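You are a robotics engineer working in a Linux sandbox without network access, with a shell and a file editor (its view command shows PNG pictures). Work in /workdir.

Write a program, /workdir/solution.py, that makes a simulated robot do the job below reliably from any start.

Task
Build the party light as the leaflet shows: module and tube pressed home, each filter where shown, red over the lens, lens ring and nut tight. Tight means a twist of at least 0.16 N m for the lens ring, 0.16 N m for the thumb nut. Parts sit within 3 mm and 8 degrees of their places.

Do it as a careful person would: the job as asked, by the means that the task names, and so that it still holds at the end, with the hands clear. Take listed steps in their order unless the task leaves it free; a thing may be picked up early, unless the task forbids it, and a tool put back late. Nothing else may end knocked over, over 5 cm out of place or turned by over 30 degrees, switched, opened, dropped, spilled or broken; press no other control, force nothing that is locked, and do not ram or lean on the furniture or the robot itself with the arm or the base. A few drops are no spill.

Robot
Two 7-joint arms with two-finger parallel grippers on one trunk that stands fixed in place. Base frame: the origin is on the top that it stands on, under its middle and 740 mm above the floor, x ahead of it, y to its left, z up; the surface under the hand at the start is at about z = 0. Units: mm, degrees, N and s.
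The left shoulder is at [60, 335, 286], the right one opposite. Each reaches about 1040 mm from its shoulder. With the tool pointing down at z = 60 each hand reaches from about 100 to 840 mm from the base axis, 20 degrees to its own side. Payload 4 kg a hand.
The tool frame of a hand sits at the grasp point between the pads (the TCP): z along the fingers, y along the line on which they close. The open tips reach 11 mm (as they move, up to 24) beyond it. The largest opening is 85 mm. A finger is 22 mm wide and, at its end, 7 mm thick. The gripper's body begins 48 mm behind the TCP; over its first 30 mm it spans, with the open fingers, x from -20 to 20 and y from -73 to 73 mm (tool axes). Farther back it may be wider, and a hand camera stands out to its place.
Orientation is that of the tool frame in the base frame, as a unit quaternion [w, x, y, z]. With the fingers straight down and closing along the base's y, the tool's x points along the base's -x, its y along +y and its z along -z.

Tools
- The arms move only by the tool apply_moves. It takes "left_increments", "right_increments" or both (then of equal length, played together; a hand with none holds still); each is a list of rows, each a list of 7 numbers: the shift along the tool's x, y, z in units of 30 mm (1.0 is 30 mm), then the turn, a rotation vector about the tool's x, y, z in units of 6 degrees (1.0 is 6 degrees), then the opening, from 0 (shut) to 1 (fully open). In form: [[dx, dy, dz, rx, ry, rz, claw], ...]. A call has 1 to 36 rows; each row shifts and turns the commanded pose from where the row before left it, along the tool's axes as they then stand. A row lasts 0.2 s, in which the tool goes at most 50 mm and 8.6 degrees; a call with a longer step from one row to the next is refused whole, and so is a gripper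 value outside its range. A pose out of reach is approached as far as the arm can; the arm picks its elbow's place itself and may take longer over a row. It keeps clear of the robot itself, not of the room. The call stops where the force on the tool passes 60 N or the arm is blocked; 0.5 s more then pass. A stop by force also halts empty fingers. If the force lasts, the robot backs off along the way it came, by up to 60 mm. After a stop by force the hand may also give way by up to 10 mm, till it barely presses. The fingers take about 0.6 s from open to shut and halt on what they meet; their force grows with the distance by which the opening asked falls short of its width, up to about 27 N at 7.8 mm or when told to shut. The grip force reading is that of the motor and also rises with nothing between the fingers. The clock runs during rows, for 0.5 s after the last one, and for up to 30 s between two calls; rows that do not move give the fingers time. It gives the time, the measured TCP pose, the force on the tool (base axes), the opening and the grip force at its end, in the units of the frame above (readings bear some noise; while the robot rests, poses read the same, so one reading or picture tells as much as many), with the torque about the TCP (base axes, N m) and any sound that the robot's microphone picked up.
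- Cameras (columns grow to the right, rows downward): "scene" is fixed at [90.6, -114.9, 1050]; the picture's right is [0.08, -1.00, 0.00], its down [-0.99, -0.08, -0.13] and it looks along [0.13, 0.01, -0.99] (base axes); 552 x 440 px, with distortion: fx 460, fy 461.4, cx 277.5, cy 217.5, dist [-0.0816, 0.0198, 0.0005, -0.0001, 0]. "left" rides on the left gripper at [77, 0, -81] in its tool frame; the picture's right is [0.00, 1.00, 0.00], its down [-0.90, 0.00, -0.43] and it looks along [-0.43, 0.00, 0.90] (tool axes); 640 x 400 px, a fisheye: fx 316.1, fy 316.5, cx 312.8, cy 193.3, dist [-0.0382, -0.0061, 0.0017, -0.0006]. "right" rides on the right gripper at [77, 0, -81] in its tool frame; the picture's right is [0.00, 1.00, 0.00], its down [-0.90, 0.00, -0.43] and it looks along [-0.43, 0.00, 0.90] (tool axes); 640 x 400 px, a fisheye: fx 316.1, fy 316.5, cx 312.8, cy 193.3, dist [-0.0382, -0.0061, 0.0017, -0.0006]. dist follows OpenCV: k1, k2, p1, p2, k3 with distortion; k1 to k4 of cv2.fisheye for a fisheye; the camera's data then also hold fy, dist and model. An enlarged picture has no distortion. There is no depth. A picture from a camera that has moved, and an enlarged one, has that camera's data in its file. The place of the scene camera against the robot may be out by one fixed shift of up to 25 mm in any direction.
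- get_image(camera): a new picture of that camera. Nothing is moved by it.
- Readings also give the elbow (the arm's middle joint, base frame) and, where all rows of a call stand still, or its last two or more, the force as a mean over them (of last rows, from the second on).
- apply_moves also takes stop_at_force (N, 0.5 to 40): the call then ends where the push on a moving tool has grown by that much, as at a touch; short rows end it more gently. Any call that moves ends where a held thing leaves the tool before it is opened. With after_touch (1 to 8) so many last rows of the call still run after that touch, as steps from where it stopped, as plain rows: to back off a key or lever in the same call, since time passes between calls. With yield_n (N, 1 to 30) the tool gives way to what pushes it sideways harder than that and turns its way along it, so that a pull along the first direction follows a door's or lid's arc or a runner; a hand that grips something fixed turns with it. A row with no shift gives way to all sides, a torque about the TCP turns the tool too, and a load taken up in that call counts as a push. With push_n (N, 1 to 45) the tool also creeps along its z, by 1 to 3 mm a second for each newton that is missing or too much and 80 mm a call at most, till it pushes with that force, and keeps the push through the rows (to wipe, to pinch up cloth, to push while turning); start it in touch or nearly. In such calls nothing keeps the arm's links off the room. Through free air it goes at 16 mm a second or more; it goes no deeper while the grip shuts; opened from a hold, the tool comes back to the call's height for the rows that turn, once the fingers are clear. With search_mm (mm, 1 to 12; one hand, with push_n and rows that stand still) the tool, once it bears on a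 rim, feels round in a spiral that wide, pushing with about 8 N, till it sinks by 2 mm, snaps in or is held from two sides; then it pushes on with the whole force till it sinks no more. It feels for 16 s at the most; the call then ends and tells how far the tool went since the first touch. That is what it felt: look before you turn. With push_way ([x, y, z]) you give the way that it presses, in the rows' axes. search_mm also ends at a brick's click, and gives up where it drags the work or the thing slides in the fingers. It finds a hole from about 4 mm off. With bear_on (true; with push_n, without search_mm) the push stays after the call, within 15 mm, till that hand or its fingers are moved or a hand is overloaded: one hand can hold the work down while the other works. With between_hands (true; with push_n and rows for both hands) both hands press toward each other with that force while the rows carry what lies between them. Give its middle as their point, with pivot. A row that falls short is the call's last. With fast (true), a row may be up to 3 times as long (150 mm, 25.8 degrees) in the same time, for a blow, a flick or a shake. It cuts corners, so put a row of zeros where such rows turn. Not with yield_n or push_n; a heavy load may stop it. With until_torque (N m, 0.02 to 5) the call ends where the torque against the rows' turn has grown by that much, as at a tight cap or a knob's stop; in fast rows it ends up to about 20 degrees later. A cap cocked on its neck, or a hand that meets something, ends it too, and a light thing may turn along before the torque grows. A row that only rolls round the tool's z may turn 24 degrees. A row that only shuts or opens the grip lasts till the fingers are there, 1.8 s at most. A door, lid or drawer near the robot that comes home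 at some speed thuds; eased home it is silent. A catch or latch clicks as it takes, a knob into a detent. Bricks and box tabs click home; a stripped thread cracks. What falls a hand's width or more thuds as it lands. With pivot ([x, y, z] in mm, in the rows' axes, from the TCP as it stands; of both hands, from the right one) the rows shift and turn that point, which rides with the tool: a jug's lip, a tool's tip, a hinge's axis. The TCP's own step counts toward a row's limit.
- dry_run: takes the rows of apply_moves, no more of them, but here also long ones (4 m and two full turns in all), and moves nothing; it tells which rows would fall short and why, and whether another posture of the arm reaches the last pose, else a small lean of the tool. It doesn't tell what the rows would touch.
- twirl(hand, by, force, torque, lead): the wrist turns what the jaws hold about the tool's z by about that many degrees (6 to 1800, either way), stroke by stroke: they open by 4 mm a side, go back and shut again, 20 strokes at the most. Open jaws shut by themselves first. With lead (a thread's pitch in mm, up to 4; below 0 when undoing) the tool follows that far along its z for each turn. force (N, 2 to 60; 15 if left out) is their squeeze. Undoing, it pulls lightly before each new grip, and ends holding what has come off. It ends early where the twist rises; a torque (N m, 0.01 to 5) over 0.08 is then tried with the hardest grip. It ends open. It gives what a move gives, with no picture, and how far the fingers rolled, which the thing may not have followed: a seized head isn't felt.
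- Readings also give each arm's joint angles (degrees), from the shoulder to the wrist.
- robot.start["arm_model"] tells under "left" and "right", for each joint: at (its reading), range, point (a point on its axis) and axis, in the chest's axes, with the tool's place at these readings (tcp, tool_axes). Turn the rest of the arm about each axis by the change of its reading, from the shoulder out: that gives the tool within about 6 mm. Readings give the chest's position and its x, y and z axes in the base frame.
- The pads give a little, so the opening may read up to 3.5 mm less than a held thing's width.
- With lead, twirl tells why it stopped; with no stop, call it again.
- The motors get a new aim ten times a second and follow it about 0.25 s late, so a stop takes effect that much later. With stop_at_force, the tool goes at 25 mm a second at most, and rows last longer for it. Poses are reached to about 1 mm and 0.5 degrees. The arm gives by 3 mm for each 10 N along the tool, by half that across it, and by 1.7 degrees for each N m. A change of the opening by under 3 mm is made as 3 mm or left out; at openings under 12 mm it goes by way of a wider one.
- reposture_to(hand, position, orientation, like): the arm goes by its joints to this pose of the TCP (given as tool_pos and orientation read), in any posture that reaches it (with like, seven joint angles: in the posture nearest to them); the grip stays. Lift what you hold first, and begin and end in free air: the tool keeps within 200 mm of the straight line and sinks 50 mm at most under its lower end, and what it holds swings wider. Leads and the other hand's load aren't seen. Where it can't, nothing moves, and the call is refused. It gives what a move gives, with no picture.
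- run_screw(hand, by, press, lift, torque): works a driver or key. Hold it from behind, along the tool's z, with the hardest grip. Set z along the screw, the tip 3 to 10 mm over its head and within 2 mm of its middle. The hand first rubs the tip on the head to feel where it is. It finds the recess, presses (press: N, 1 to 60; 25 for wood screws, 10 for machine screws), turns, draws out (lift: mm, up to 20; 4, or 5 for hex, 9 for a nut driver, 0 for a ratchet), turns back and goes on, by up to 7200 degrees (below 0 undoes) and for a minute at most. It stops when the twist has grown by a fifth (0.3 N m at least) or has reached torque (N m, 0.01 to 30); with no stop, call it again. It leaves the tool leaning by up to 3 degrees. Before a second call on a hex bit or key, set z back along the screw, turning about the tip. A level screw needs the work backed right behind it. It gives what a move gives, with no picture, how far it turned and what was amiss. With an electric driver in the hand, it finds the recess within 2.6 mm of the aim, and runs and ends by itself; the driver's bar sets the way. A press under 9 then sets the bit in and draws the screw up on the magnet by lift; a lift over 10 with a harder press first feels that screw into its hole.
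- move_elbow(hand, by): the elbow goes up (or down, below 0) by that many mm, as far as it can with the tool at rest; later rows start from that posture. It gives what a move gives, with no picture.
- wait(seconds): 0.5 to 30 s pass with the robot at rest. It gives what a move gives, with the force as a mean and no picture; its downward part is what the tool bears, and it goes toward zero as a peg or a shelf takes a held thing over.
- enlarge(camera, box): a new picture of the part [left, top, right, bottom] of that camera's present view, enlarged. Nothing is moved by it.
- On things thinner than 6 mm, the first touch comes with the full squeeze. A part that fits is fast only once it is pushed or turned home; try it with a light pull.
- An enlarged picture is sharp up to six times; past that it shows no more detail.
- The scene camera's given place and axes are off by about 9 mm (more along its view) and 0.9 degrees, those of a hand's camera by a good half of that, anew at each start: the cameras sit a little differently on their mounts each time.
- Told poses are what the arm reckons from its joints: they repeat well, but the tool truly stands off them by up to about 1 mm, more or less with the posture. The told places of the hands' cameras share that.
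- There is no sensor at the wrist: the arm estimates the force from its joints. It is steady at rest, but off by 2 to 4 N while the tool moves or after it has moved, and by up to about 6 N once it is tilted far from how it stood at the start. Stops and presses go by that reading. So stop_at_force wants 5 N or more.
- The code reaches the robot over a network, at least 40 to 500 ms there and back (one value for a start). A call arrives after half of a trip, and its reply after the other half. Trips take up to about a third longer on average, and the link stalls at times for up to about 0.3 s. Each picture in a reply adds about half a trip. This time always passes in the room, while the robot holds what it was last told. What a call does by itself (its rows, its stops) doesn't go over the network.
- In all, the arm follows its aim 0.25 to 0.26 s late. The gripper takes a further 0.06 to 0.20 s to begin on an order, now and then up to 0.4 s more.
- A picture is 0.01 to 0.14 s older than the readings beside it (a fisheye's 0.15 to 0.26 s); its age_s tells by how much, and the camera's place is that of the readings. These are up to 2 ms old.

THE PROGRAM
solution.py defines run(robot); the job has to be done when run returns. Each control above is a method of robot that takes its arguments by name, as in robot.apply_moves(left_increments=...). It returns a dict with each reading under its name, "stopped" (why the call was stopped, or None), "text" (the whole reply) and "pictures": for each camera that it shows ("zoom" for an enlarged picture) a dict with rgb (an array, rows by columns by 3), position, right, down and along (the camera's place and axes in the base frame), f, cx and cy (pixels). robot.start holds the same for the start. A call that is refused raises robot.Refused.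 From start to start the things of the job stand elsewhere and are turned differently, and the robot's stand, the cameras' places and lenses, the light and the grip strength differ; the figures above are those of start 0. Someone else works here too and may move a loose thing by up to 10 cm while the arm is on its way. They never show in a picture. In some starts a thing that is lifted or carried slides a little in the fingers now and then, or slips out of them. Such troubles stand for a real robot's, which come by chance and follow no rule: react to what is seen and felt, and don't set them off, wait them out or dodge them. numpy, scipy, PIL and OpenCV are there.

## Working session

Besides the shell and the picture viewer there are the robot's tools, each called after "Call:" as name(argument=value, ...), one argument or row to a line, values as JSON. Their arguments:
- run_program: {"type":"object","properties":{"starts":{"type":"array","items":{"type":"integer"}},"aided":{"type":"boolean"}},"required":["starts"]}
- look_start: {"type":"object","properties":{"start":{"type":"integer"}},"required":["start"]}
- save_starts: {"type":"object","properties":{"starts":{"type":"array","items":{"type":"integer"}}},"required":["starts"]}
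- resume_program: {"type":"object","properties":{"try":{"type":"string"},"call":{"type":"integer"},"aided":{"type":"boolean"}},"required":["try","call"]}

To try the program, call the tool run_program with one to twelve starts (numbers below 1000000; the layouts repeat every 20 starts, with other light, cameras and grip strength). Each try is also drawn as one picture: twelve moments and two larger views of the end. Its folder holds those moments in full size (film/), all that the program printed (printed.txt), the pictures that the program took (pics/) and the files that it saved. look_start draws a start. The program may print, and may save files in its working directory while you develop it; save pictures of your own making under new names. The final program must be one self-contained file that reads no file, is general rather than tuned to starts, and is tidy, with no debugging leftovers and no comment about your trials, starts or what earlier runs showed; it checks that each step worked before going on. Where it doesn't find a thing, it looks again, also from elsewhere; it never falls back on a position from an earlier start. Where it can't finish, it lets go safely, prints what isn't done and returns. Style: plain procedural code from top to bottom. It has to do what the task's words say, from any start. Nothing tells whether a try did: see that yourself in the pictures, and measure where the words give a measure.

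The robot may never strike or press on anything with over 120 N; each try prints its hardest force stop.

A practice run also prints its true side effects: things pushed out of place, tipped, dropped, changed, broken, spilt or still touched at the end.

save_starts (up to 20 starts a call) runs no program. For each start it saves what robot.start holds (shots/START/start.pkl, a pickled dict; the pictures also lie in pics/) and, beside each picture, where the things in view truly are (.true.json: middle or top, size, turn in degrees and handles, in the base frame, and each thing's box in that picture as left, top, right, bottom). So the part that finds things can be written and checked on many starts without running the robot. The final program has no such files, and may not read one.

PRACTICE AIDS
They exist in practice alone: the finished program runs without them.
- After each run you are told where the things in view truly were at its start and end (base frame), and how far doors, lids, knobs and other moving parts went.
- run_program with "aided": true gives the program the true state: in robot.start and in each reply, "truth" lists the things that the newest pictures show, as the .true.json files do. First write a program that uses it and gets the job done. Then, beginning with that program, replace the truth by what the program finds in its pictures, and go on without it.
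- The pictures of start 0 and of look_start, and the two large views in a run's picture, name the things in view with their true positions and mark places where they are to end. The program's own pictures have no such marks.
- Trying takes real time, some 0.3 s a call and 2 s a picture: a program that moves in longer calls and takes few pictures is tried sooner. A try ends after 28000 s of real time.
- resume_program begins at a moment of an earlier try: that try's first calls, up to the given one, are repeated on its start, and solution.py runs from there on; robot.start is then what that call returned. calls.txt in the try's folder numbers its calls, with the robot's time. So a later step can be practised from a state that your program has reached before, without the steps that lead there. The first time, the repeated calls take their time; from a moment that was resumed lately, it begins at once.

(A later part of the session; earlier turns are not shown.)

Call:
run_program(
  starts=[0,4,7,9,2,16,10,12,5,11],
  aided=true,
)

```text
start 0: the program ran to its end; ended at 1136 s after 486 calls; force stops 0; side effects: none; picture: runs/038_start0/film.png
truly, at the start (base frame, mm): party light housing middle [391.0, 34.0, 66.0], turned 23.0 degrees; filter wheel middle [290.0, -392.0, 12.0], turned -15.0 degrees; red filter middle [177.0, -236.0, 9.0], turned 15.0 degrees; green filter middle [378.0, -256.0, 9.0], turned 138.0 degrees; blue filter middle [243.0, -230.0, 9.0], turned -136.0 degrees; yellow filter middle [203.0, -60.0, 9.0], turned 16.0 degrees; led module middle [142.0, 150.0, 12.0], turned 93.0 degrees; lens tube middle [282.0, -141.0, 21.0], turned -79.0 degrees; lens ring middle [276.0, 205.0, 8.0], turned 2.0 degrees; thumb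 nut middle [321.0, 270.0, 8.0], turned -73.0 degrees; leaflet middle [611.0, -153.0, 133.0], turned -90.0 degrees; pitch knob middle [405.0, -500.0, 9.0], turned -90.0 degrees; volume knob middle [435.0, -540.0, 9.0], turned -90.0 degrees; lamp holder block middle [245.0, 70.0, 8.0], turned -90.0 degrees; idler wheel middle [440.0, -600.0, 8.0], turned -90.0 degrees; platter middle [303.0, -585.0, 20.0], turned -90.0 degrees
truly, at the end (base frame, mm): 
Setback: the tube has come loose
Setback: the tube has come loose
Setback: the right arm stopped: stopped in row 13 (right hand): the held thing left the tool; the commanded pose is now the measured one
Setback: the housing is not where it was
Setback: the housing is not where it was
Setback: the housing is not where it was
Setback: the housing is not where it was
Setback: the housing is not where it was
Setback: the housing is not where it was
ABORT ['module', 'tube', 'ring', 'wheel', 'red', 'yellow', 'blue', 'green']

start 4: the program ran to its end; ended at 724 s after 379 calls; force stops 0; side effects: none; picture: runs/038_start4/film.png
truly, at the start (base frame, mm): party light housing middle [238.0, 9.0, 66.0], turned -153.0 degrees; filter wheel middle [410.0, -170.0, 12.0], turned -89.0 degrees; red filter middle [393.0, -294.0, 9.0], turned 122.0 degrees; green filter middle [268.0, 336.0, 9.0], turned 112.0 degrees; blue filter middle [92.0, -184.0, 9.0], turned 167.0 degrees; yellow filter middle [209.0, -225.0, 9.0], turned -99.0 degrees; led module middle [271.0, 245.0, 12.0], turned -84.0 degrees; lens tube middle [332.0, 253.0, 21.0], turned 7.0 degrees; lens ring middle [426.0, 31.0, 8.0], turned -78.0 degrees; thumb nut middle [454.0, -45.0, 8.0], turned -26.0 degrees; leaflet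 middle [604.0, 63.0, 133.0], turned -88.0 degrees; pitch knob middle [405.0, -400.0, 9.0], turned -90.0 degrees; lamp holder block middle [245.0, 170.0, 8.0], turned -90.0 degrees; volume knob middle [435.0, -440.0, 9.0], turned -90.0 degrees; idler wheel middle [440.0, -500.0, 8.0], turned -90.0 degrees; platter middle [303.0, -485.0, 20.0], turned -90.0 degrees
truly, at the end (base frame, mm): party light housing middle [238.0, 9.0, 66.0], turned -153.0 degrees; filter wheel middle [410.0, -170.0, 12.0], turned -89.0 degrees; red filter middle [393.0, -294.0, 9.0], turned 122.0 degrees; green filter middle [268.0, 336.0, 9.0], turned 112.0 degrees; blue filter middle [92.0, -184.0, 9.0], turned 167.0 degrees; yellow filter middle [209.0, -225.0, 9.0], turned -99.0 degrees; led module middle [272.0, 26.0, 55.0], turned -35.0 degrees; lens tube middle [272.0, 26.0, 62.0], turned 14.0 degrees; lens ring middle [272.0, 26.0, 83.0], turned 49.0 degrees; thumb nut middle [454.0, -45.0, 8.0], turned -26.0 degrees; lamp holder block middle [245.0, 170.0, 8.0], turned -90.0 degrees; leaflet middle [604.0, 63.0, 133.0], turned -88.0 degrees
Setback: the tube has come loose
Setback: the tube has come loose
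Setback: the tube has come loose
Setback: the tube has come loose
Setback: the tube has come loose
Setback: the tube has come loose
Setback: the tube has come loose
ABORT ['module', 'tube']

start 7: the program ran to its end; ended at 948 s after 466 calls; force stops 0; side effects: none; picture: runs/038_start7/film.png
truly, at the start (base frame, mm): party light housing middle [268.0, -124.0, 66.0], turned 173.0 degrees; filter wheel middle [269.0, -292.0, 12.0], turned -174.0 degrees; red filter middle [109.0, -179.0, 9.0], turned 155.0 degrees; green filter middle [417.0, -108.0, 9.0], turned 158.0 degrees; blue filter middle [294.0, 47.0, 9.0], turned -80.0 degrees; yellow filter middle [25.0, -161.0, 9.0], turned 132.0 degrees; led module middle [401.0, 203.0, 12.0], turned -60.0 degrees; lens tube middle [330.0, 306.0, 21.0], turned -112.0 degrees; lens ring middle [211.0, 22.0, 8.0], turned -95.0 degrees; thumb nut middle [275.0, 234.0, 8.0], turned -126.0 degrees; leaflet middle [565.0, 48.0, 133.0], turned -90.0 degrees; lamp holder block middle [195.0, 170.0, 8.0], turned -90.0 degrees; pitch knob middle [355.0, -400.0, 9.0], turned -90.0 degrees; volume knob middle [385.0, -440.0, 9.0], turned -90.0 degrees
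truly, at the end (base frame, mm): party light housing middle [268.0, -122.0, 66.0], turned 168.0 degrees; filter wheel middle [256.0, -119.0, 109.0], turned -101.0 degrees; red filter middle [305.0, -129.0, 106.0], turned 27.0 degrees; green filter middle [265.0, -70.0, 106.0], turned -50.0 degrees; blue filter middle [207.0, -110.0, 106.0], turned 90.0 degrees; yellow filter middle [247.0, -168.0, 106.0], turned -118.0 degrees; lens tube middle [305.0, -129.0, 61.0], turned -45.0 degrees; thumb nut middle [256.0, -119.0, 129.0], turned 120.0 degrees; turntable plinth middle [270.0, -740.0, 29.0], turned -90.0 degrees; platter middle [253.0, -485.0, 20.0], turned -90.0 degrees
Setback: the tube has come loose
Setback: the tube has come loose
Setback: the left arm stopped: stopped in row 8 (left hand): the held thing left the tool; the commanded pose is now the measured one
Setback: the nut was missed
done ['module', 'tube', 'ring', 'wheel', 'red', 'yellow', 'blue', 'green', 'nut']

start 9: the program ran to its end; ended at 1151 s after 516 calls; force stops 0; side effects: none; picture: runs/038_start9/film.png
truly, at the start (base frame, mm): party light housing middle [230.0, -15.0, 66.0], turned -94.0 degrees; filter wheel middle [346.0, -285.0, 12.0], turned -81.0 degrees; red filter middle [150.0, -274.0, 9.0], turned 25.0 degrees; green filter middle [396.0, 34.0, 9.0], turned -62.0 degrees; blue filter middle [184.0, -206.0, 9.0], turned 103.0 degrees; yellow filter middle [161.0, -403.0, 9.0], turned -84.0 degrees; led module middle [304.0, 217.0, 12.0], turned 10.0 degrees; lens tube middle [364.0, -33.0, 21.0], turned -135.0 degrees; lens ring middle [54.0, 138.0, 8.0], turned 4.0 degrees; thumb nut middle [250.0, 207.0, 8.0], turned -17.0 degrees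; leaflet middle [553.0, -73.0, 133.0], turned -90.0 degrees; lamp holder block middle [195.0, 120.0, 8.0], turned -90.0 degrees; pitch knob middle [355.0, -450.0, 9.0], turned -90.0 degrees; volume knob middle [385.0, -490.0, 9.0], turned -90.0 degrees; platter middle [253.0, -535.0, 20.0], turned -90.0 degrees; idler wheel middle [390.0, -550.0, 8.0], turned -90.0 degrees
truly, at the end (base frame, mm): party light housing middle [223.0, -16.0, 66.0], turned -107.0 degrees; filter wheel middle [220.0, -28.0, 109.0], turned -15.0 degrees; red filter middle [233.0, 20.0, 106.0], turned 70.0 degrees; green filter middle [172.0, -15.0, 106.0], turned 103.0 degrees; blue filter middle [206.0, -76.0, 106.0], turned -3.0 degrees; yellow filter middle [267.0, -41.0, 106.0], turned 41.0 degrees; thumb nut middle [220.0, -28.0, 129.0], turned 56.0 degrees; platter middle [253.0, -535.0, 20.0], turned -90.0 degrees; turntable plinth middle [270.0, -790.0, 29.0], turned -90.0 degrees; lamp holder block middle [195.0, 120.0, 8.0], turned -90.0 degrees
Setback: the module was missed
Setback: the tube has come loose
Setback: the tube has come loose
Setback: the housing is not where it was
done ['module', 'tube', 'ring', 'wheel', 'red', 'yellow', 'blue', 'green', 'nut']

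start 2: the program ran to its end; ended at 1202 s after 612 calls; force stops 0; side effects: none; picture: runs/038_start2/film.png
truly, at the start (base frame, mm): party light housing middle [343.0, 38.0, 66.0], turned -17.0 degrees; filter wheel middle [419.0, -200.0, 12.0], turned 178.0 degrees; red filter middle [474.0, -89.0, 9.0], turned -119.0 degrees; green filter middle [364.0, 233.0, 9.0], turned -106.0 degrees; blue filter middle [150.0, -318.0, 9.0], turned -30.0 degrees; yellow filter middle [159.0, -139.0, 9.0], turned 6.0 degrees; led module middle [399.0, 298.0, 12.0], turned -87.0 degrees; lens tube middle [286.0, -92.0, 21.0], turned -71.0 degrees; lens ring middle [204.0, 88.0, 8.0], turned 78.0 degrees; thumb nut middle [210.0, -41.0, 8.0], turned -14.0 degrees; leaflet middle [609.0, 20.0, 133.0], turned -90.0 degrees; lamp holder block middle [245.0, 170.0, 8.0], turned -90.0 degrees
truly, at the end (base frame, mm): party light housing middle [336.0, 33.0, 66.0], turned -33.0 degrees; filter wheel middle [346.0, 26.0, 109.0], turned 59.0 degrees; red filter middle [304.0, 52.0, 106.0], turned -11.0 degrees; green filter middle [321.0, -16.0, 106.0], turned 133.0 degrees; blue filter middle [389.0, 0.0, 106.0], turned -71.0 degrees; yellow filter middle [372.0, 68.0, 106.0], turned 66.0 degrees; lens tube middle [304.0, 53.0, 61.0], turned 151.0 degrees; thumb nut middle [346.0, 26.0, 129.0], turned 64.0 degrees; turntable plinth middle [320.0, -740.0, 29.0], turned -90.0 degrees; platter middle [303.0, -485.0, 20.0], turned -90.0 degrees
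Setback: the tube has come loose
Setback: the tube has come loose
Setback: the tube has come loose
Setback: the tube has come loose
Setback: the wheel was missed
Setback: the housing is not where it was
Setback: the housing is not where it was
done ['module', 'tube', 'ring', 'wheel', 'red', 'yellow', 'blue', 'green', 'nut']

start 16: the program ran to its end; ended at 688 s after 390 calls; force stops 0; side effects: none; picture: runs/038_start16/film.png
truly, at the start (base frame, mm): party light housing middle [376.0, -527.0, 66.0], turned 0.0 degrees; filter wheel middle [531.0, -329.0, 12.0], turned 151.0 degrees; red filter middle [234.0, -155.0, 9.0], turned 36.0 degrees; green filter middle [322.0, -113.0, 9.0], turned 93.0 degrees; blue filter middle [621.0, -498.0, 9.0], turned -157.0 degrees; yellow filter middle [573.0, -560.0, 9.0], turned 32.0 degrees; led module middle [239.0, -53.0, 12.0], turned 49.0 degrees; lens tube middle [341.0, -250.0, 21.0], turned 156.0 degrees; lens ring middle [74.0, -128.0, 8.0], turned -89.0 degrees; thumb nut middle [276.0, -225.0, 8.0], turned 20.0 degrees; leaflet middle [558.0, -50.0, 133.0], turned -45.0 degrees; lamp holder block middle [194.0, -202.0, 8.0], turned -45.0 degrees
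truly, at the end (base frame, mm): party light housing middle [375.0, -525.0, 66.0], turned -2.0 degrees; filter wheel middle [531.0, -329.0, 12.0], turned 151.0 degrees; red filter middle [234.0, -155.0, 9.0], turned 36.0 degrees; green filter middle [322.0, -113.0, 9.0], turned 93.0 degrees; blue filter middle [621.0, -498.0, 9.0], turned -157.0 degrees; yellow filter middle [573.0, -560.0, 9.0], turned 32.0 degrees; led module middle [337.0, -524.0, 55.0], turned 72.0 degrees; lens tube middle [337.0, -524.0, 62.0], turned 44.0 degrees; lens ring middle [337.0, -524.0, 83.0], turned -156.0 degrees; thumb nut middle [276.0, -225.0, 8.0], turned 20.0 degrees; lamp holder block middle [194.0, -202.0, 8.0], turned -45.0 degrees; platter middle [699.0, -624.0, 20.0], turned -45.0 degrees; pitch knob middle [711.0, -491.0, 9.0], turned -45.0 degrees
Setback: the right arm stopped: stopped (right hand): the held thing left the tool; the commanded pose is now the measured one
Setback: the tube has come loose
Setback: the tube has come loose
Setback: the tube does not snap in
Setback: the tube has come loose
Setback: the tube has come loose
Setback: the tube does not snap in
Setback: the tube does not snap in
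ABORT ['module', 'tube']

start 10: the program ran to its end; ended at 458 s after 207 calls; force stops 0; side effects: none; picture: runs/038_start10/film.png
truly, at the start (base frame, mm): party light housing middle [234.0, -196.0, 66.0], turned 74.0 degrees; filter wheel middle [327.0, -432.0, 12.0], turned -97.0 degrees; red filter middle [188.0, -428.0, 9.0], turned -114.0 degrees; green filter middle [395.0, 147.0, 9.0], turned -136.0 degrees; blue filter middle [87.0, -188.0, 9.0], turned -170.0 degrees; yellow filter middle [4.0, -449.0, 9.0], turned -58.0 degrees; led module middle [108.0, 80.0, 12.0], turned 93.0 degrees; lens tube middle [229.0, 168.0, 21.0], turned 152.0 degrees; lens ring middle [404.0, -14.0, 8.0], turned -132.0 degrees; thumb nut middle [281.0, -47.0, 8.0], turned 95.0 degrees; leaflet middle [565.0, -104.0, 133.0], turned -90.0 degrees; volume knob middle [385.0, -590.0, 9.0], turned -90.0 degrees; pitch knob middle [355.0, -550.0, 9.0], turned -90.0 degrees; idler wheel middle [390.0, -650.0, 8.0], turned -90.0 degrees; motor pulley middle [380.0, -710.0, 8.0], turned -90.0 degrees; platter middle [253.0, -635.0, 20.0], turned -90.0 degrees
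truly, at the end (base frame, mm): party light housing middle [234.0, -196.0, 66.0], turned 74.0 degrees; filter wheel middle [327.0, -432.0, 12.0], turned -97.0 degrees; red filter middle [188.0, -428.0, 9.0], turned -114.0 degrees; green filter middle [395.0, 147.0, 9.0], turned -136.0 degrees; blue filter middle [87.0, -188.0, 9.0], turned -170.0 degrees; yellow filter middle [4.0, -449.0, 9.0], turned -58.0 degrees; led module middle [223.0, -233.0, 55.0], turned -37.0 degrees; lens tube middle [223.0, -233.0, 62.0], turned -30.0 degrees; lens ring middle [223.0, -233.0, 83.0], turned -174.0 degrees; thumb nut middle [281.0, -47.0, 8.0], turned 95.0 degrees; lamp holder block middle [195.0, 20.0, 8.0], turned -90.0 degrees; platter middle [253.0, -635.0, 20.0], turned -90.0 degrees; leaflet middle [565.0, -104.0, 133.0], turned -90.0 degrees; pitch knob middle [355.0, -550.0, 9.0], turned -90.0 degrees
Setback: the tube has come loose
Setback: cannot reach the loose tube
Setback: cannot reach the loose tube
Setback: cannot reach the loose tube
Setback: cannot reach the loose tube
Setback: cannot reach the loose tube
Setback: cannot reach the loose tube
ABORT ['module', 'tube']

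start 12: the program ran to its end; ended at 745 s after 357 calls; force stops 0; side effects: none; picture: runs/038_start12/film.png
truly, at the start (base frame, mm): party light housing middle [197.0, 79.0, 66.0], turned -90.0 degrees; filter wheel middle [218.0, -214.0, 12.0], turned -98.0 degrees; red filter middle [43.0, -108.0, 9.0], turned -180.0 degrees; green filter middle [91.0, 43.0, 9.0], turned 179.0 degrees; blue filter middle [76.0, -56.0, 9.0], turned 71.0 degrees; yellow filter middle [144.0, -57.0, 9.0], turned 12.0 degrees; led module middle [337.0, 250.0, 12.0], turned -52.0 degrees; lens tube middle [315.0, -65.0, 21.0], turned 150.0 degrees; lens ring middle [317.0, 76.0, 8.0], turned 91.0 degrees; thumb nut middle [244.0, 257.0, 8.0], turned 47.0 degrees; leaflet middle [514.0, 56.0, 133.0], turned -89.0 degrees; pitch knob middle [305.0, -350.0, 9.0], turned -90.0 degrees; volume knob middle [335.0, -390.0, 9.0], turned -90.0 degrees
truly, at the end (base frame, mm): party light housing middle [197.0, 79.0, 66.0], turned -93.0 degrees; filter wheel middle [218.0, -214.0, 12.0], turned -98.0 degrees; red filter middle [43.0, -108.0, 9.0], turned -180.0 degrees; green filter middle [91.0, 43.0, 9.0], turned 179.0 degrees; blue filter middle [76.0, -56.0, 9.0], turned 71.0 degrees; yellow filter middle [144.0, -57.0, 9.0], turned 12.0 degrees; led module middle [199.0, 117.0, 55.0], turned 8.0 degrees; lens tube middle [199.0, 117.0, 61.0], turned -12.0 degrees; lens ring middle [199.0, 117.0, 82.0], turned -162.0 degrees; thumb nut middle [244.0, 257.0, 8.0], turned 47.0 degrees; lamp holder block middle [145.0, 220.0, 8.0], turned -90.0 degrees; leaflet middle [514.0, 56.0, 133.0], turned -89.0 degrees
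Setback: the tube has come loose
Setback: the tube has come loose
Setback: the tube has come loose
Setback: the tube has come loose
Setback: the tube has come loose
Setback: the tube has come loose
Setback: the tube has come loose
ABORT ['module', 'tube']

start 5: the program ran to its end; ended at 467 s after 225 calls; force stops 0; side effects: light base is still touched; picture: runs/038_start5/film.png
truly, at the start (base frame, mm): party light housing middle [324.0, 48.0, 66.0], turned -171.0 degrees; filter wheel middle [380.0, -226.0, 12.0], turned 14.0 degrees; red filter middle [125.0, -244.0, 9.0], turned 29.0 degrees; green filter middle [244.0, 264.0, 9.0], turned 111.0 degrees; blue filter middle [395.0, -93.0, 9.0], turned -6.0 degrees; yellow filter middle [161.0, -55.0, 9.0], turned 46.0 degrees; led module middle [521.0, 312.0, 12.0], turned -44.0 degrees; lens tube middle [465.0, 75.0, 21.0], turned 77.0 degrees; lens ring middle [347.0, 178.0, 8.0], turned -60.0 degrees; thumb nut middle [145.0, 225.0, 8.0], turned 88.0 degrees; leaflet middle [616.0, 19.0, 133.0], turned -90.0 degrees; lamp holder block middle [245.0, 170.0, 8.0], turned -90.0 degrees; pitch knob middle [405.0, -400.0, 9.0], turned -90.0 degrees; volume knob middle [435.0, -440.0, 9.0], turned -90.0 degrees
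truly, at the end (base frame, mm): party light housing middle [325.0, 49.0, 66.0], turned -171.0 degrees; filter wheel middle [380.0, -226.0, 12.0], turned 14.0 degrees; red filter middle [125.0, -244.0, 9.0], turned 29.0 degrees; green filter middle [244.0, 264.0, 9.0], turned 111.0 degrees; blue filter middle [395.0, -93.0, 9.0], turned -6.0 degrees; yellow filter middle [161.0, -55.0, 9.0], turned 46.0 degrees; led module middle [362.0, 55.0, 55.0], turned -58.0 degrees; lens tube middle [348.0, 550.0, 21.0], turned 93.0 degrees; lens ring middle [369.0, 550.0, 22.0], turned 1.0 degrees; thumb nut middle [145.0, 225.0, 8.0], turned 88.0 degrees; lamp holder block middle [245.0, 170.0, 8.0], turned -90.0 degrees; leaflet middle [616.0, 19.0, 133.0], turned -90.0 degrees; turntable plinth middle [320.0, -740.0, 29.0], turned -90.0 degrees; platter middle [303.0, -485.0, 20.0], turned -90.0 degrees
Setback: the ring is not where it was
Setback: the left arm stopped: stopped in row 7 (left hand): the held thing left the tool; the commanded pose is now the measured one
Setback: the tube was missed
Setback: the tube was missed
Setback: the tube was missed
Setback: the tube was missed
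Setback: the tube was missed
Setback: the tube was missed
ABORT ['module', 'tube']

start 11: the program ran to its end; ended at 1015 s after 513 calls; force stops 0; side effects: none; picture: runs/038_start11/film.png
truly, at the start (base frame, mm): party light housing middle [295.0, 120.0, 66.0], turned -90.0 degrees; filter wheel middle [379.0, -72.0, 12.0], turned -69.0 degrees; red filter middle [397.0, 91.0, 9.0], turned 10.0 degrees; green filter middle [129.0, 155.0, 9.0], turned -1.0 degrees; blue filter middle [239.0, -146.0, 9.0], turned -64.0 degrees; yellow filter middle [84.0, -88.0, 9.0], turned -149.0 degrees; led module middle [245.0, -5.0, 12.0], turned -153.0 degrees; lens tube middle [440.0, 448.0, 21.0], turned 151.0 degrees; lens ring middle [473.0, 162.0, 8.0], turned 96.0 degrees; thumb nut middle [111.0, 415.0, 8.0], turned -11.0 degrees; leaflet middle [618.0, 132.0, 133.0], turned -90.0 degrees; pitch knob middle [405.0, -300.0, 9.0], turned -90.0 degrees; lamp holder block middle [245.0, 270.0, 8.0], turned -90.0 degrees; volume knob middle [435.0, -340.0, 9.0], turned -90.0 degrees
truly, at the end (base frame, mm): party light housing middle [299.0, 121.0, 66.0], turned -106.0 degrees; filter wheel middle [296.0, 109.0, 109.0], turned -15.0 degrees; red filter middle [308.0, 157.0, 106.0], turned -55.0 degrees; green filter middle [248.0, 121.0, 106.0], turned 134.0 degrees; blue filter middle [283.0, 61.0, 106.0], turned -168.0 degrees; yellow filter middle [344.0, 97.0, 106.0], turned -124.0 degrees; thumb nut middle [296.0, 109.0, 129.0], turned -28.0 degrees; turntable plinth middle [320.0, -640.0, 29.0], turned -90.0 degrees
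Setback: the housing is not where it was
done ['module', 'tube', 'ring', 'wheel', 'red', 'yellow', 'blue', 'green', 'nut']
```

```bash
cd /workdir; for s in 4 10 11; do echo == $s; awk '/STEP tighten ring/{p=1} /STEP (mount|shift) (wheel|red|yel|blu|gre|nut)/{p=0} p' runs/038_start$s/log.txt | grep -v "truth\|travel\|measure_base" | cut -c1-150 | head -48; done
```

```text
== 4
 242.7 STEP tighten ring call 129
 242.7 tighten ring
 242.7 press_under_ring
 255.0   fit 35 housing [273.9  27.4   0. ] moved [1.9 0.2 0. ] [ 0.   0.  -0.1] q 0.87
 261.2    press [0. 0. 0.] [287.5, 23.9, 64.2] [287.1  24.4  64.3 167.2  60. ]
 261.9    press [-0.2 -0.8  4.3] [287.5, 23.9, 64.1] [287.1  24.4  61.8 167.2  60. ]
 262.7    press [-0.3 -2.1 10.8] [287.6, 23.9, 63.9] [287.   24.1  59.3 167.2  60. ]
 263.5    press [ 0.4 -1.2 14.3] [287.5, 23.7, 63.6] [286.9  23.4  56.8 167.2  60. ]
 264.2    ! ['heard: snap']
 264.2    press [ 0.  -1.3 17.3] [287.7, 23.5, 62.4] [287.1  23.   54.3 167.2  60. ]
 278.2   fit 36 housing [272.7  27.8   0. ] moved [-1.3  0.4  0. ] [0.  0.  0.1] q 0.87
 282.9    light [272.3, 27.6, 100.9] [272.7  27.8 101.   87.3   0. ] [1.4, -1.0, 0.7] 44.0 11.8
 286.6    stroke 120 -0.07 D 0.01 [ 0.   0.4 -2. ]
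 289.9    light [272.3, 27.6, 101.4] [272.1  27.5 101.   87.3   0. ] [0.0, -1.7, 0.7] 44.4 11.1
 293.4    stroke 240 -0.11 D 0.04 [ 0.   0.2 -2. ]
 296.8    light [272.2, 28.0, 101.1] [272.2  27.3 101.   87.3   0. ] [2.4, -1.7, -1.1] 44.4 11.3
 300.8    stroke 360 -0.08 D 0.00 [ 0.  -0.1 -2. ]
 304.0    light [272.3, 27.6, 100.9] [272.2  27.4 101.   87.3   0. ] [0.9, -1.0, 0.1] 44.4 11.5
 307.8    stroke 480 -0.14 D 0.00 [ 0.  0. -2.]
 311.1    light [272.4, 27.7, 101.7] [272.3  27.4 101.   87.3   0. ] [0.7, -0.3, -0.8] 44.4 11.4
 314.8    stroke 600 0.04 D 0.01 [ 0.  -0.1 -2. ]
 318.3    light [272.3, 27.1, 101.5] [272.4  27.5 101.   87.3   0. ] [0.9, 0.1, -0.8] 44.4 11.8
 321.8    stroke 720 -0.03 D 0.01 [ 0.   0.1 -2. ]
 325.1    light [272.4, 28.1, 101.7] [272.3  27.4 101.   87.3   0. ] [0.7, -0.8, -0.3] 44.4 11.5
 329.1    stroke 840 -0.03 D 0.04 [ 0.   0.1 -2. ]
 332.4    light [272.2, 27.5, 100.7] [272.3  27.3 101.   87.3   0. ] [0.6, -2.4, 0.5] 44.4 11.6
 335.0    ! ['heard: pop']
 336.5    ! ['heard: snap']
 336.5    stroke 960 -0.06 D -0.08 [ 0. -0. -2.]
 339.8    light [272.6, 27.5, 101.0] [272.2  27.3 101.   87.3   0. ] [1.2, -0.9, 0.3] 44.0 10.3
 341.9    ! ['heard: pop']
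 343.0    stroke 1080 -0.04 D 0.08 [ 0.  -0.5 -2. ]
 349.2    hard -0.02 -> -0.07  D 0.05 [0.5, -0.5, 0.9] [273.1, 27.9, 99.9] [273.2  27.7 100.   77.3   0. ]
 350.2 tighten TROUBLE the tube has come loose
 350.2 back_off
 351.9 tighten ring
 351.9 press_under_ring
 360.8   fit 37 housing [273.9  27.1   0. ] moved [ 1.3 -0.7  0. ] [ 0.   0.  -0.3] q 0.86
 367.1    press [0. 0. 0.] [287.4, 23.5, 64.8] [287.   24.1  64.3 167.   60. ]
 367.8    press [-0.2 -1.2  6.8] [287.5, 23.5, 64.6] [287.   24.1  61.8 167.   60. ]
 368.6    press [-0.4 -2.  11.4] [287.8, 23.6, 64.5] [287.   23.7  59.3 167.   60. ]
 369.3    press [ 0.6 -1.  15.5] [287.8, 23.5, 64.3] [286.8  23.   56.8 167.   60. ]
 370.1    ! ['heard: snap']
 370.1    press [ 0.6 -2.3 19.7] [287.8, 23.0, 63.4] [287.   22.6  54.3 167.   60. ]
 384.1   fit 38 housing [272.6  27.4   0. ] moved [-1.3  0.3  0. ] [0.  0.  0.2] q 0.86
 388.5    light [272.4, 27.2, 101.7] [272.6  27.4 101.   87.2   0. ] [0.7, -3.1, 3.3] 44.4 11.0
 390.6    ! ['heard: pop']
 392.0    stroke 1200 -0.05 D 0.02 [ 0.  -0.4 -2. ]
== 10
 363.4 STEP tighten ring call 159
 363.4 tighten ring
 371.5   fit 41 housing [ 222.6 -234.6    0. ] moved [ 0.  -0.8  0. ] [ 0.   0.  -0.1] q 0.86
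 377.6    light [223.3, -234.6, 100.9] [ 222.6 -234.6  101.   -46.1    0. ] [-0.1, 0.3, 1.4] 44.3 13.5
 381.4    stroke 120 0.19 D -0.06 [ 0.   0.5 -2. ]
 385.8    light [222.8, -234.1, 100.9] [ 222.9 -233.8  101.   -46.1    0. ] [-0.2, -0.1, 1.4] 44.0 13.4
 390.1    stroke 240 0.10 D 0.06 [ 0.  0. -2.]
 394.1    light [222.6, -234.1, 101.2] [ 222.7 -234.   101.   -46.1    0. ] [-1.2, -0.4, 0.4] 44.0 13.3
 397.9    stroke 360 0.12 D -0.05 [ 0.   0.1 -2. ]
 402.0    light [222.6, -233.8, 101.2] [ 222.6 -234.   101.   -46.1    0. ] [-1.0, -0.8, 0.3] 44.3 13.2
 405.7    stroke 480 0.12 D -0.03 [ 0.  -0.1 -2. ]
 409.8    light [222.8, -234.1, 101.5] [ 222.7 -234.   101.   -46.1    0. ] [-0.9, 0.6, 0.5] 44.0 13.2
 413.5    stroke 600 0.00 D -0.08 [ 0. -0. -2.]
 417.6    light [222.7, -233.9, 101.2] [ 222.7 -234.   101.   -46.1    0. ] [-0.2, -0.6, 0.7] 44.0 13.5
 421.9    stroke 720 0.19 D -0.02 [ 0.  -0.1 -2. ]
 426.0    light [222.8, -233.8, 101.8] [ 222.8 -234.   101.   -46.1    0. ] [0.1, 0.4, 3.5] 44.3 13.0
 429.8    stroke 840 0.08 D 0.05 [ 0.   0.2 -2. ]
 433.7    light [222.7, -233.9, 101.4] [ 222.8 -233.7  101.   -46.1    0. ] [0.4, 0.0, 0.5] 44.0 12.9
 437.9    stroke 960 0.16 D 0.05 [ 0.  -0.1 -2. ]
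 441.9    light [222.9, -234.0, 100.9] [ 222.7 -234.   101.   -46.1    0. ] [-0.7, -0.8, 1.1] 44.3 13.4
 444.5    ! ['heard: pop']
 445.8    stroke 1080 0.06 D -0.02 [ 0.  -0.4 -2. ]
 452.6    hard 0.07 -> 0.14  D -0.07 [-1.1, -1.2, 0.7] [222.6, -234.4, 100.1] [ 222.7 -234.5  100.   -56.1    0. ]
 453.9 tighten TROUBLE the tube has come loose
 453.9 back_off
 455.9 tighten ring
 455.9 press_under_ring
 455.9 press_under_ring TROUBLE cannot reach the loose tube
 455.9 back_off
 457.4 tighten ring
 457.4 press_under_ring
 457.4 press_under_ring TROUBLE cannot reach the loose tube
 457.4 back_off
 457.4 tighten ring
 457.4 press_under_ring
 457.4 press_under_ring TROUBLE cannot reach the loose tube
 457.4 back_off
 457.4 tighten ring
 457.4 press_under_ring
 457.4 press_under_ring TROUBLE cannot reach the loose tube
 457.4 back_off
 457.4 tighten ring
 457.4 press_under_ring
 457.4 press_under_ring TROUBLE cannot reach the loose tube
 457.4 back_off
 457.4 tighten ring
 457.4 press_under_ring
 457.4 press_under_ring TROUBLE cannot reach the loose tube
== 11
 365.5 STEP tighten ring call 193
 365.5 tighten ring
 373.3   fit 64 housing [294.2 158.7   0. ] moved [ 0.4 -0.3  0. ] [ 0.   0.  -0.4] q 0.84
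 378.8    light [293.9, 158.7, 101.2] [294.2 158.7 101.  149.6   0. ] [-0.7, 0.5, -0.2] 44.5 10.6
 382.7    stroke 120 0.24 D 0.03 [ 0.   0.1 -2. ]
 386.4    light [294.4, 158.4, 101.0] [294.2 158.5 101.  149.6   0. ] [-1.7, -1.4, 0.6] 43.7 7.3
 389.9    stroke 240 0.13 D -0.05 [ 0.  0. -2.]
 393.6    light [294.6, 158.4, 101.4] [294.2 158.5 101.  149.6   0. ] [-1.9, -1.1, 0.1] 44.5 11.4
 397.1    stroke 360 0.31 D -0.03 [ 0.   0.1 -2. ]
 400.8    light [294.7, 158.2, 101.5] [294.3 158.5 101.  149.6   0. ] [-0.4, 0.8, -1.0] 44.5 10.7
 404.5    stroke 480 0.19 D 0.05 [ 0.  -0.2 -2. ]
 408.2    light [294.3, 158.3, 101.2] [294.1 158.7 101.  149.6   0. ] [-1.0, -0.1, 0.2] 43.9 11.4
 410.5    ! ['heard: pop']
 411.7    ! ['heard: snap']
 411.7    stroke 600 0.22 D 0.04 [ 0.   0.2 -2. ]
 416.9    light [293.7, 158.8, 100.9] [294.1 158.3 101.  149.6   0. ] [-2.5, -0.5, 0.4] 44.5 11.1
 420.4    stroke 720 0.12 D -0.01 [ 0.   0.5 -2. ]
 424.3    light [294.7, 158.1, 101.3] [294.5 158.1 101.  149.6   0. ] [-0.9, -0.1, 0.1] 44.5 11.1
 427.8    stroke 840 0.13 D 0.06 [ 0.   0.1 -2. ]
 431.5    light [295.0, 157.9, 100.8] [294.6 158.1 101.  149.6   0. ] [-1.0, -0.9, -0.7] 43.9 11.1
 436.4    stroke 960 0.24 D 0.01 [ 0.   0.1 -2. ]
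 440.1    light [295.1, 158.2, 101.3] [294.6 158.1 101.  149.6   0. ] [0.6, 0.4, -1.1] 44.5 11.1
 443.6    stroke 1080 0.22 D 0.13 [ 0.   1.3 -2. ]
 450.5    hard 0.38 -> 0.08  D 0.30 [0.2, 0.0, -0.4] [296.3, 158.1, 100.0] [296.  158.3 100.  139.6   0. ]
 455.9    hard 0.36 -> 0.11  D 0.25 [-0.2, -0.6, -0.3] [296.5, 158.3, 99.6] [296.1 158.5 100.  139.6   0. ]
 461.6    hard 0.57 -> 0.20  D 0.37 [0.1, 0.5, -0.7] [296.3, 158.3, 100.1] [295.9 158.2 100.  139.6   0. ]
 467.7    hard 0.55 -> 0.10  D 0.45 [-0.8, -1.1, 0.2] [296.3, 158.5, 100.3] [296.  158.4 100.  139.6   0. ]
 471.2   fit 65 housing [295.4 158.5   0. ] moved [ 1.2 -0.2  0. ] [ 0.   0.  -1.2] q 0.79
 471.2 check right ring
 471.2    check ring [0.1 1.3 0.1] q 0.93
```

```bash
cd /workdir; for s in 0 4 7 9 2 16 12 5; do echo == $s; awk '/STEP tighten ring/{p=1} /STEP (mount|shift) (wheel|red|yel|blu|gre|nut)/{p=0} p' runs/038_start$s/log.txt | awk '/stroke/{printf "S%s(%s,%s) ",$3,$6,$9} /pop/{printf "POP "} /snap/{printf "snap "} /hard/{printf "H(%s) ",$7} /TROUBLE/{printf "|T\n"} /press_under/{printf "PU "} / fit /{gsub(/[\[\]]/," ");printf "[%s %s] ",$5,$6}'; echo; done; grep "STEP\|pop\|snap" runs/038_start4/log.txt | head -20
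```

```text
== 0
[356.2 20.] S120(0.01,0.5) S240(0.01,0.) S360(-0.05,-0.1) S480(0.07,0.1) S600(0.02,-0.1) S720(0.03,0.1) S840(-0.02,-0.3) POP snap S960(0.02,0.1) POP S1080(-0.06,-0.) H(0.02) |T
PU [356. 20.] snap [355.7 20.2] POP S1200(-0.02,-0.2) H(0.08) |T
PU [355.8 19.8] snap [355.7 20.2] POP snap S1320(0.03,-0.2) H(0.19) H(0.27) H(0.32) H(0.33) [355.5 20.2] 
== 4
PU [273.9 27.4] snap [272.7 27.8] S120(0.01,0.4) S240(0.04,0.2) S360(0.00,-0.1) S480(0.00,0.) S600(0.01,-0.1) S720(0.01,0.1) S840(0.04,0.1) POP snap S960(-0.08,-0.) POP S1080(0.08,-0.5) H(0.05) |T
PU [273.9 27.1] snap [272.6 27.4] POP S1200(0.02,-0.4) H(0.03) |T
PU [272.3 26.2] snap [272.5 26.6] POP S1320(0.01,0.4) H(0.00) |T
PU [272.2 25.9] snap [272.5 26.5] POP S1440(0.02,0.6) H(-0.05) |T
PU [273.6 27.] snap [272.8 27.3] POP S1560(-0.10,-0.3) H(0.02) |T
PU [272.2 25.8] snap [272.3 26.6] POP S1680(-0.16,0.3) H(-0.11) |T
PU [274. 26.3] snap [272.9 27.4] POP S1800(0.03,-0.5) H(-0.01) |T

== 7
[306.7 -127.1] POP snap S120(-0.01,0.2) S240(-0.13,-0.2) S360(0.01,-0.) S480(-0.06,0.) S600(0.09,-0.3) S720(-0.13,0.2) S840(-0.02,-0.1) S960(0.10,-0.3) POP S1080(-0.06,0.1) H(0.01) |T
PU [305.9 -127.9] snap [306.9 -126.8] POP S1200(0.02,0.6) H(-0.03) |T
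PU [306.2 -128.] snap [306.7 -127.3] POP snap S1320(0.04,0.2) H(0.29) H(0.32) H(0.47) H(0.21) [306.6 -127.2] 
== 9
[233.2 22.5] S120(0.03,-0.) S240(0.03,0.) S360(-0.04,-0.1) S480(0.01,-0.1) S600(0.03,-0.1) S720(0.02,0.1) S840(0.02,0.2) POP snap S960(-0.04,-0.3) POP S1080(-0.09,0.2) H(0.00) |T
PU [232.8 22.9] snap [232.5 22.4] POP S1200(-0.01,-0.1) H(0.04) |T
PU [233.1 23.] snap [232.3 22.9] POP snap S1320(-0.06,-0.2) H(0.14) H(0.17) H(0.22) H(0.29) [233.2 22.7] 
== 2
[305.5 48.2] S120(0.05,1.) S240(0.00,0.) S360(0.03,0.3) S480(-0.02,0.1) S600(-0.11,-0.1) S720(0.02,-0.) S840(-0.03,0.) S960(0.11,-0.2) POP S1080(-0.03,-0.) H(-0.07) |T
PU [305.9 48.9] snap [306.2 49.1] POP S1200(-0.06,-0.8) H(-0.05) |T
PU [305.8 48.7] snap [306.1 49.4] POP S1320(0.04,-0.2) H(-0.01) |T
PU [305.5 48.8] snap [306. 49.4] POP S1440(-0.04,-0.3) H(-0.03) |T
PU [305.9 49.2] snap [306. 49.6] POP snap S1560(0.13,-0.5) H(0.14) H(0.14) H(0.27) POP snap H(-0.03) [306.4 50.2] 
== 16
[337.7 -526.5] S120(0.04,0.2) S240(0.09,-0.2) S360(0.02,0.1) S480(0.02,-0.3) S600(-0.02,0.2) S720(-0.02,0.) S840(-0.01,-0.2) POP snap S960(0.05,-0.2) POP S1080(-0.08,-0.1) H(0.02) |T
PU [337.4 -524.9] snap [337.6 -525.2] POP S1200(-0.15,-0.) H(-0.01) |T
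PU [337.6 -525.] snap |T
PU PU [337.4 -524.5] snap [337.2 -525.5] POP S1320(-0.13,-0.6) H(-0.04) |T
PU [337.1 -526.3] snap [337.5 -525.] POP S1440(-0.03,-0.5) H(0.03) |T
PU [337.3 -525.] snap |T
PU PU [337.4 -524.8] snap |T
PU 
== 12
[197.6 117.8] S120(0.07,0.1) S240(0.02,-0.1) S360(0.07,-0.2) S480(0.01,0.3) S600(0.01,0.1) S720(-0.06,-0.2) S840(0.03,-0.1) S960(0.06,0.3) POP S1080(0.03,-0.5) H(-0.11) |T
PU [198.9 117.6] snap [198.2 118.2] POP snap S1200(-0.08,0.) POP snap H(0.02) POP S1320(-0.06,-0.2) H(-0.11) |T
PU [199.4 117.2] snap [199. 117.3] POP S1440(0.07,0.1) H(-0.07) |T
PU [199.8 117.3] snap [199.1 117.3] POP S1560(0.04,-0.3) H(0.06) |T
PU [199.8 117.4] snap [199.2 117.5] POP S1680(0.04,-0.2) H(-0.07) |T
PU [199.9 117.3] snap [198.9 117.5] POP S1800(0.00,0.3) H(-0.02) |T
PU [199.6 117.1] snap [199.2 117.4] POP S1920(0.05,-0.) H(-0.03) |T

== 5
[363. 54.9] S120(-0.04,1.) S240(-0.03,0.1) S360(-0.01,0.1) S480(0.05,0.1) S600(0.05,0.1) S720(0.11,-0.) S840(0.03,-0.) |T
POP PU [363.3 54.9] |T
PU PU [363.9 55.] |T
PU PU [363.9 55.2] |T
PU PU [363.2 55.3] |T
PU PU [363.8 54.9] |T
PU PU [363.6 55.3] |T
PU 
  90.8 STEP mount module call 43
 164.8    ! ['heard: snap']
 169.1 STEP mount tube call 85
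 212.2    ! ['heard: snap']
 216.7 STEP mount ring call 109
 239.5    ! ['heard: pop', 'stopped in row 8 (right hand): the force on the tool changed by as much as was asked; the commanded pose now l']
 242.7 STEP tighten ring call 129
 264.2    ! ['heard: snap']
 335.0    ! ['heard: pop']
 336.5    ! ['heard: snap']
 341.9    ! ['heard: pop']
 370.1    ! ['heard: snap']
 390.6    ! ['heard: pop']
 429.8    ! ['heard: snap']
 459.4    ! ['heard: pop']
 495.7    ! ['heard: snap']
 525.0    ! ['heard: pop']
 565.1    ! ['heard: snap']
 585.8    ! ['heard: pop']
 625.4    ! ['heard: snap']
```

```bash
cd /workdir; awk '/STEP mount tube/{p=1} /STEP tighten ring/{p=0} p' runs/038_start4/log.txt | grep -v "travel\|measure_base" | cut -c1-170; awk '/STEP mount tube/{p=1} /STEP tighten ring/{p=0} p' runs/038_start11/log.txt | grep -v "travel\|measure_base" | cut -c1-170 | tail -32
```

```text
 169.1 STEP mount tube call 85
 169.1 mount tube
 169.1 pick tube right [333.5 252.1  36.5 300.    0. ]
 185.9   truth tube ([332.0, 253.0, 21.0], 7.0, 0, [0.0, 42.0])
 185.9   fit 28 tube [332.7 253.    0. ] moved [-0.7  0.9  0. ] [0. 0. 0.] q 0.92
 200.9   truth tube ([273.0, 26.0, 174.0], 94.0, 0, [152.0, 195.0])
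 200.9   fit 29 tube [274.4  27.5 153.3] moved [0.3 0.2 0. ] [-0.  0.  0.] q 0.87
 200.9   fit 29 tube [274.3  27.5 153. ] moved [-0.1 -0.  -0.4] [ 0.1 -0.2 -0. ] q 0.88
 200.9   truth housing ([238.0, 9.0, 66.0], -153.0, 0, [0.0, 132.0])
 200.9   fit 30 housing [271.8  27.3   0. ] moved [-1.7  0.3  0. ] [0. 0. 0.] q 0.74
 200.9 seat tube
 209.2    ! ['stopped in row 12 (right hand): the force on the tool changed by as much as was asked; the commanded pose now ']
 209.2    seat tube 0 foot 42.2 [3.3, -0.8, 1.8] [272.2, 27.3, 79.1] [271.2  27.   77.9  27.4   0.3]
 209.2    press [0. 0. 0.] [272.2, 27.3, 79.1] [271.2  27.   79.1  27.4   0.3]
 210.0    press [-0.8 -0.7  4. ] [272.2, 27.3, 79.0] [271.2  27.   76.6  27.4   0.3]
 210.7    press [-1.6 -2.1 10.5] [272.3, 27.5, 78.9] [271.   26.8  74.1  27.4   0.3]
 211.5    press [-1.7 -2.1 14.4] [272.3, 27.6, 78.8] [270.4  26.   71.6  27.4   0.3]
 212.2    ! ['heard: snap']
 212.2    press [-1.6 -3.3 18. ] [272.5, 27.1, 77.7] [269.8  25.3  69.1  27.4   0.3]
 213.2 release
 216.7 STEP mount ring call 109
 216.7 mount ring
 216.7 pick ring right [427.8  30.   26.    0.    0. ]
 221.1   truth ring ([426.0, 31.0, 8.0], -78.0, 0, [0.0, 16.0])
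 221.1   fit 31 ring [427.4  31.8   0. ] moved [-0.4  1.8  0. ] [0. 0. 0.] q 0.93
 231.8   truth ring ([271.0, 26.0, 172.0], -50.0, 0, [164.0, 180.0])
 231.8   fit 32 ring [272.5  27.8 163.4] moved [0.5 0.2 0. ] [ 0.3 -0.7  0. ] q 0.85
 231.8   fit 32 ring [271.1  27.2 161.9] moved [-1.4 -0.7 -1.5] [-0.7  1.3 -0. ] q 0.90
 231.8   truth housing ([238.0, 9.0, 66.0], -153.0, 0, [0.0, 132.0])
 231.8   fit 33 housing [272.   27.2   0. ] moved [ 0.3 -0.1  0. ] [0. 0. 0.] q 0.72
 231.8 seat ring
 239.5    ! ['heard: pop', 'stopped in row 8 (right hand): the force on the tool changed by as much as was asked; the commanded pose now l']
 239.5    seat ring 0 foot 78.6 [0.3, -2.0, 10.4] [272.1, 27.0, 104.8] [271.7  27.1 104.4  27.2  -1. ]
 239.5 release
 242.7 check right ring
 242.7   truth ring ([271.0, 26.0, 87.0], -50.0, 0, [79.0, 95.0])
 242.7    check ring [-0.2  0.   0.7] q 0.96
 286.0    press [-1.7  1.5 13. ] [295.4, 157.0, 77.7] [295.  156.8  73.   90.3  -0.2]
 286.9    press [-1.2  2.3 18. ] [295.3, 157.1, 77.6] [294.4 157.3  70.5  90.3  -0.2]
 287.9    ! ['heard: snap']
 287.9    press [-3.7  1.5 21.6] [294.8, 157.1, 75.9] [294.  158.1  68.   90.3  -0.2]
 289.1 release
 293.1 STEP mount ring call 153
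 293.1 mount ring
 293.1 pick ring right [471.9 161.8  26.   30.    0. ]
 294.6 park left
 316.9   truth ring ([473.0, 162.0, 8.0], 96.0, 0, [0.0, 16.0])
 316.9   fit 60 ring [473.  162.2   0. ] moved [1.1 0.4 0. ] [0. 0. 0.] q 0.99
 330.6   truth ring ([296.0, 157.0, 172.0], 157.0, 0, [164.0, 180.0])
 330.6   fit 61 ring [295.  157.4 164.2] moved [ 0.1  0.1 -0. ] [-0.2 -0.   0. ] q 0.88
 330.6   fit 61 ring [295.  156.8 163.7] moved [ 0.  -0.6 -0.5] [-0.5 -0.   0. ] q 0.95
 330.6   truth housing ([295.0, 120.0, 66.0], -90.0, 0, [0.0, 132.0])
 330.6   fit 62 housing [293.8 158.9   0. ] moved [-1.3  2.   0. ] [ 0.   0.  -0.1] q 0.80
 330.6 seat ring
 340.1    ! ['stopped in row 8 (right hand): the force on the tool changed by as much as was asked; the commanded pose now l']
 340.1    seat ring 0 foot 82.1 [-0.5, 0.9, 1.5] [294.6, 159.7, 108.1] [293.8 158.9 104.2  90.3   0.2]
 344.4    ! ['stopped in row 7 (right hand): the force on the tool changed by as much as was asked; the commanded pose now l']
 344.4    seat ring 1 foot 80.3 [-0.5, -0.6, 0.1] [294.9, 158.8, 106.3] [294.9 158.9 104.2  90.3   0.2]
 348.7    ! ['stopped in row 7 (right hand): the force on the tool changed by as much as was asked; the commanded pose now l']
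 348.7    seat ring 2 foot 82.0 [-0.3, -0.5, 0.9] [294.4, 160.6, 108.0] [294.3 159.8 104.2  90.3   0.2]
 353.1    ! ['stopped in row 7 (right hand): the force on the tool changed by as much as was asked; the commanded pose now l']
 353.1    seat ring 3 foot 82.0 [-1.1, -0.4, 0.6] [293.4, 161.0, 108.0] [293.2 159.8 104.2  90.3   0.2]
 357.4    ! ['stopped in row 7 (right hand): the force on the tool changed by as much as was asked; the commanded pose now l']
 357.4    seat ring 4 foot 82.0 [-1.6, -0.5, 1.4] [292.9, 159.9, 108.0] [292.7 158.9 104.2  90.3   0.2]
 361.9    seat ring 5 foot 77.8 [1.6, -1.5, 3.0] [294.3, 158.7, 103.8] [293.2 157.9 104.2  90.3   0.2]
 361.9 release
 365.5 check right ring
 365.5   truth ring ([295.0, 158.0, 86.0], 157.0, 0, [78.0, 94.0])
 365.5    check ring [0.1 0.3 0. ] q 0.98
```

```bash
cd /workdir; grep -l twirl runs/*/calls.txt; grep -l until_torque runs/*/solution.py | head -30; for r in $(grep -l twirl runs/*/calls.txt); do d=$(dirname $r); echo == $d; grep -h -i "twirl\|pop" $d/printed.txt $d/log.txt 2>/dev/null | cut -c1-260 | head -8; done | head -90
```

```text
runs/011_start7/calls.txt
runs/020_start7/calls.txt
runs/012_start7/solution.py
== runs/011_start7
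search [ 306.9 -128.4  110.3] F [1.7, 3.6, 7.9] M [0.23, 0.03, 0.08] w 42.8 37.5 t 96.3 None ['the left tool went since the first touch: [0.6, -0.1, 0.4]', 'heard: pop']
twirl [ 309.2 -129.1  109.1] F [5.6, -0.1, 6.2] M [0.04, 0.52, -0.03] w 63.7 0.1 t 103.8 None ['fingers rolled: 90.0', 'strokes: 2']
twirl [ 303.9 -128.1  109.3] F [-0.1, 1.0, 0.3] M [-0.21, 0.24, 0.05] w 63.9 0.0 t 111.6 None ['fingers rolled: 90.0', 'strokes: 2']
twirl [ 309.2 -128.7  119.2] F [-0.3, -0.5, 0.3] M [-0.05, 0.15, 0.03] w 0.0 32.0 t 169.7 the grip shut on nothing ['fingers rolled: 260.0', 'strokes: 2', 'stopped: the grip shut on nothing']
twirl [ 309.2 -128.7  119.2] F [-0.3, -0.4, 0.3] M [-0.06, 0.15, 0.02] w 0.0 32.1 t 172.1 the jaws are shut, and hold nothing ['fingers rolled: 0.0', 'strokes: 0', 'stopped: the jaws are shut, and hold nothing']
== runs/020_start7
twirl [ 256.5 -121.9  150.7] F [-0.1, -0.5, -1.2] M [-0.04, -0.17, -0.35] w 42.1 0.1 t 439.5 None ['fingers rolled: 870.0', 'strokes: 6']
twirl [ 256.  -122.4  148.6] F [-0.2, 1.2, -0.2] M [-0.34, -0.17, -0.3] w 42.3 0.0 t 511.1 None ['fingers rolled: 910.0', 'strokes: 6']
twirl [ 255.6 -122.8  148.6] F [-1.6, 0.3, -0.8] M [-0.18, -0.6, -0.11] w 42.3 0.0 t 532.1 the twist at the wrist rose to the torque asked for ['fingers rolled: 11.0', 'strokes: 2', 'stopped: the twist at the wrist rose to the torque asked for']
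```

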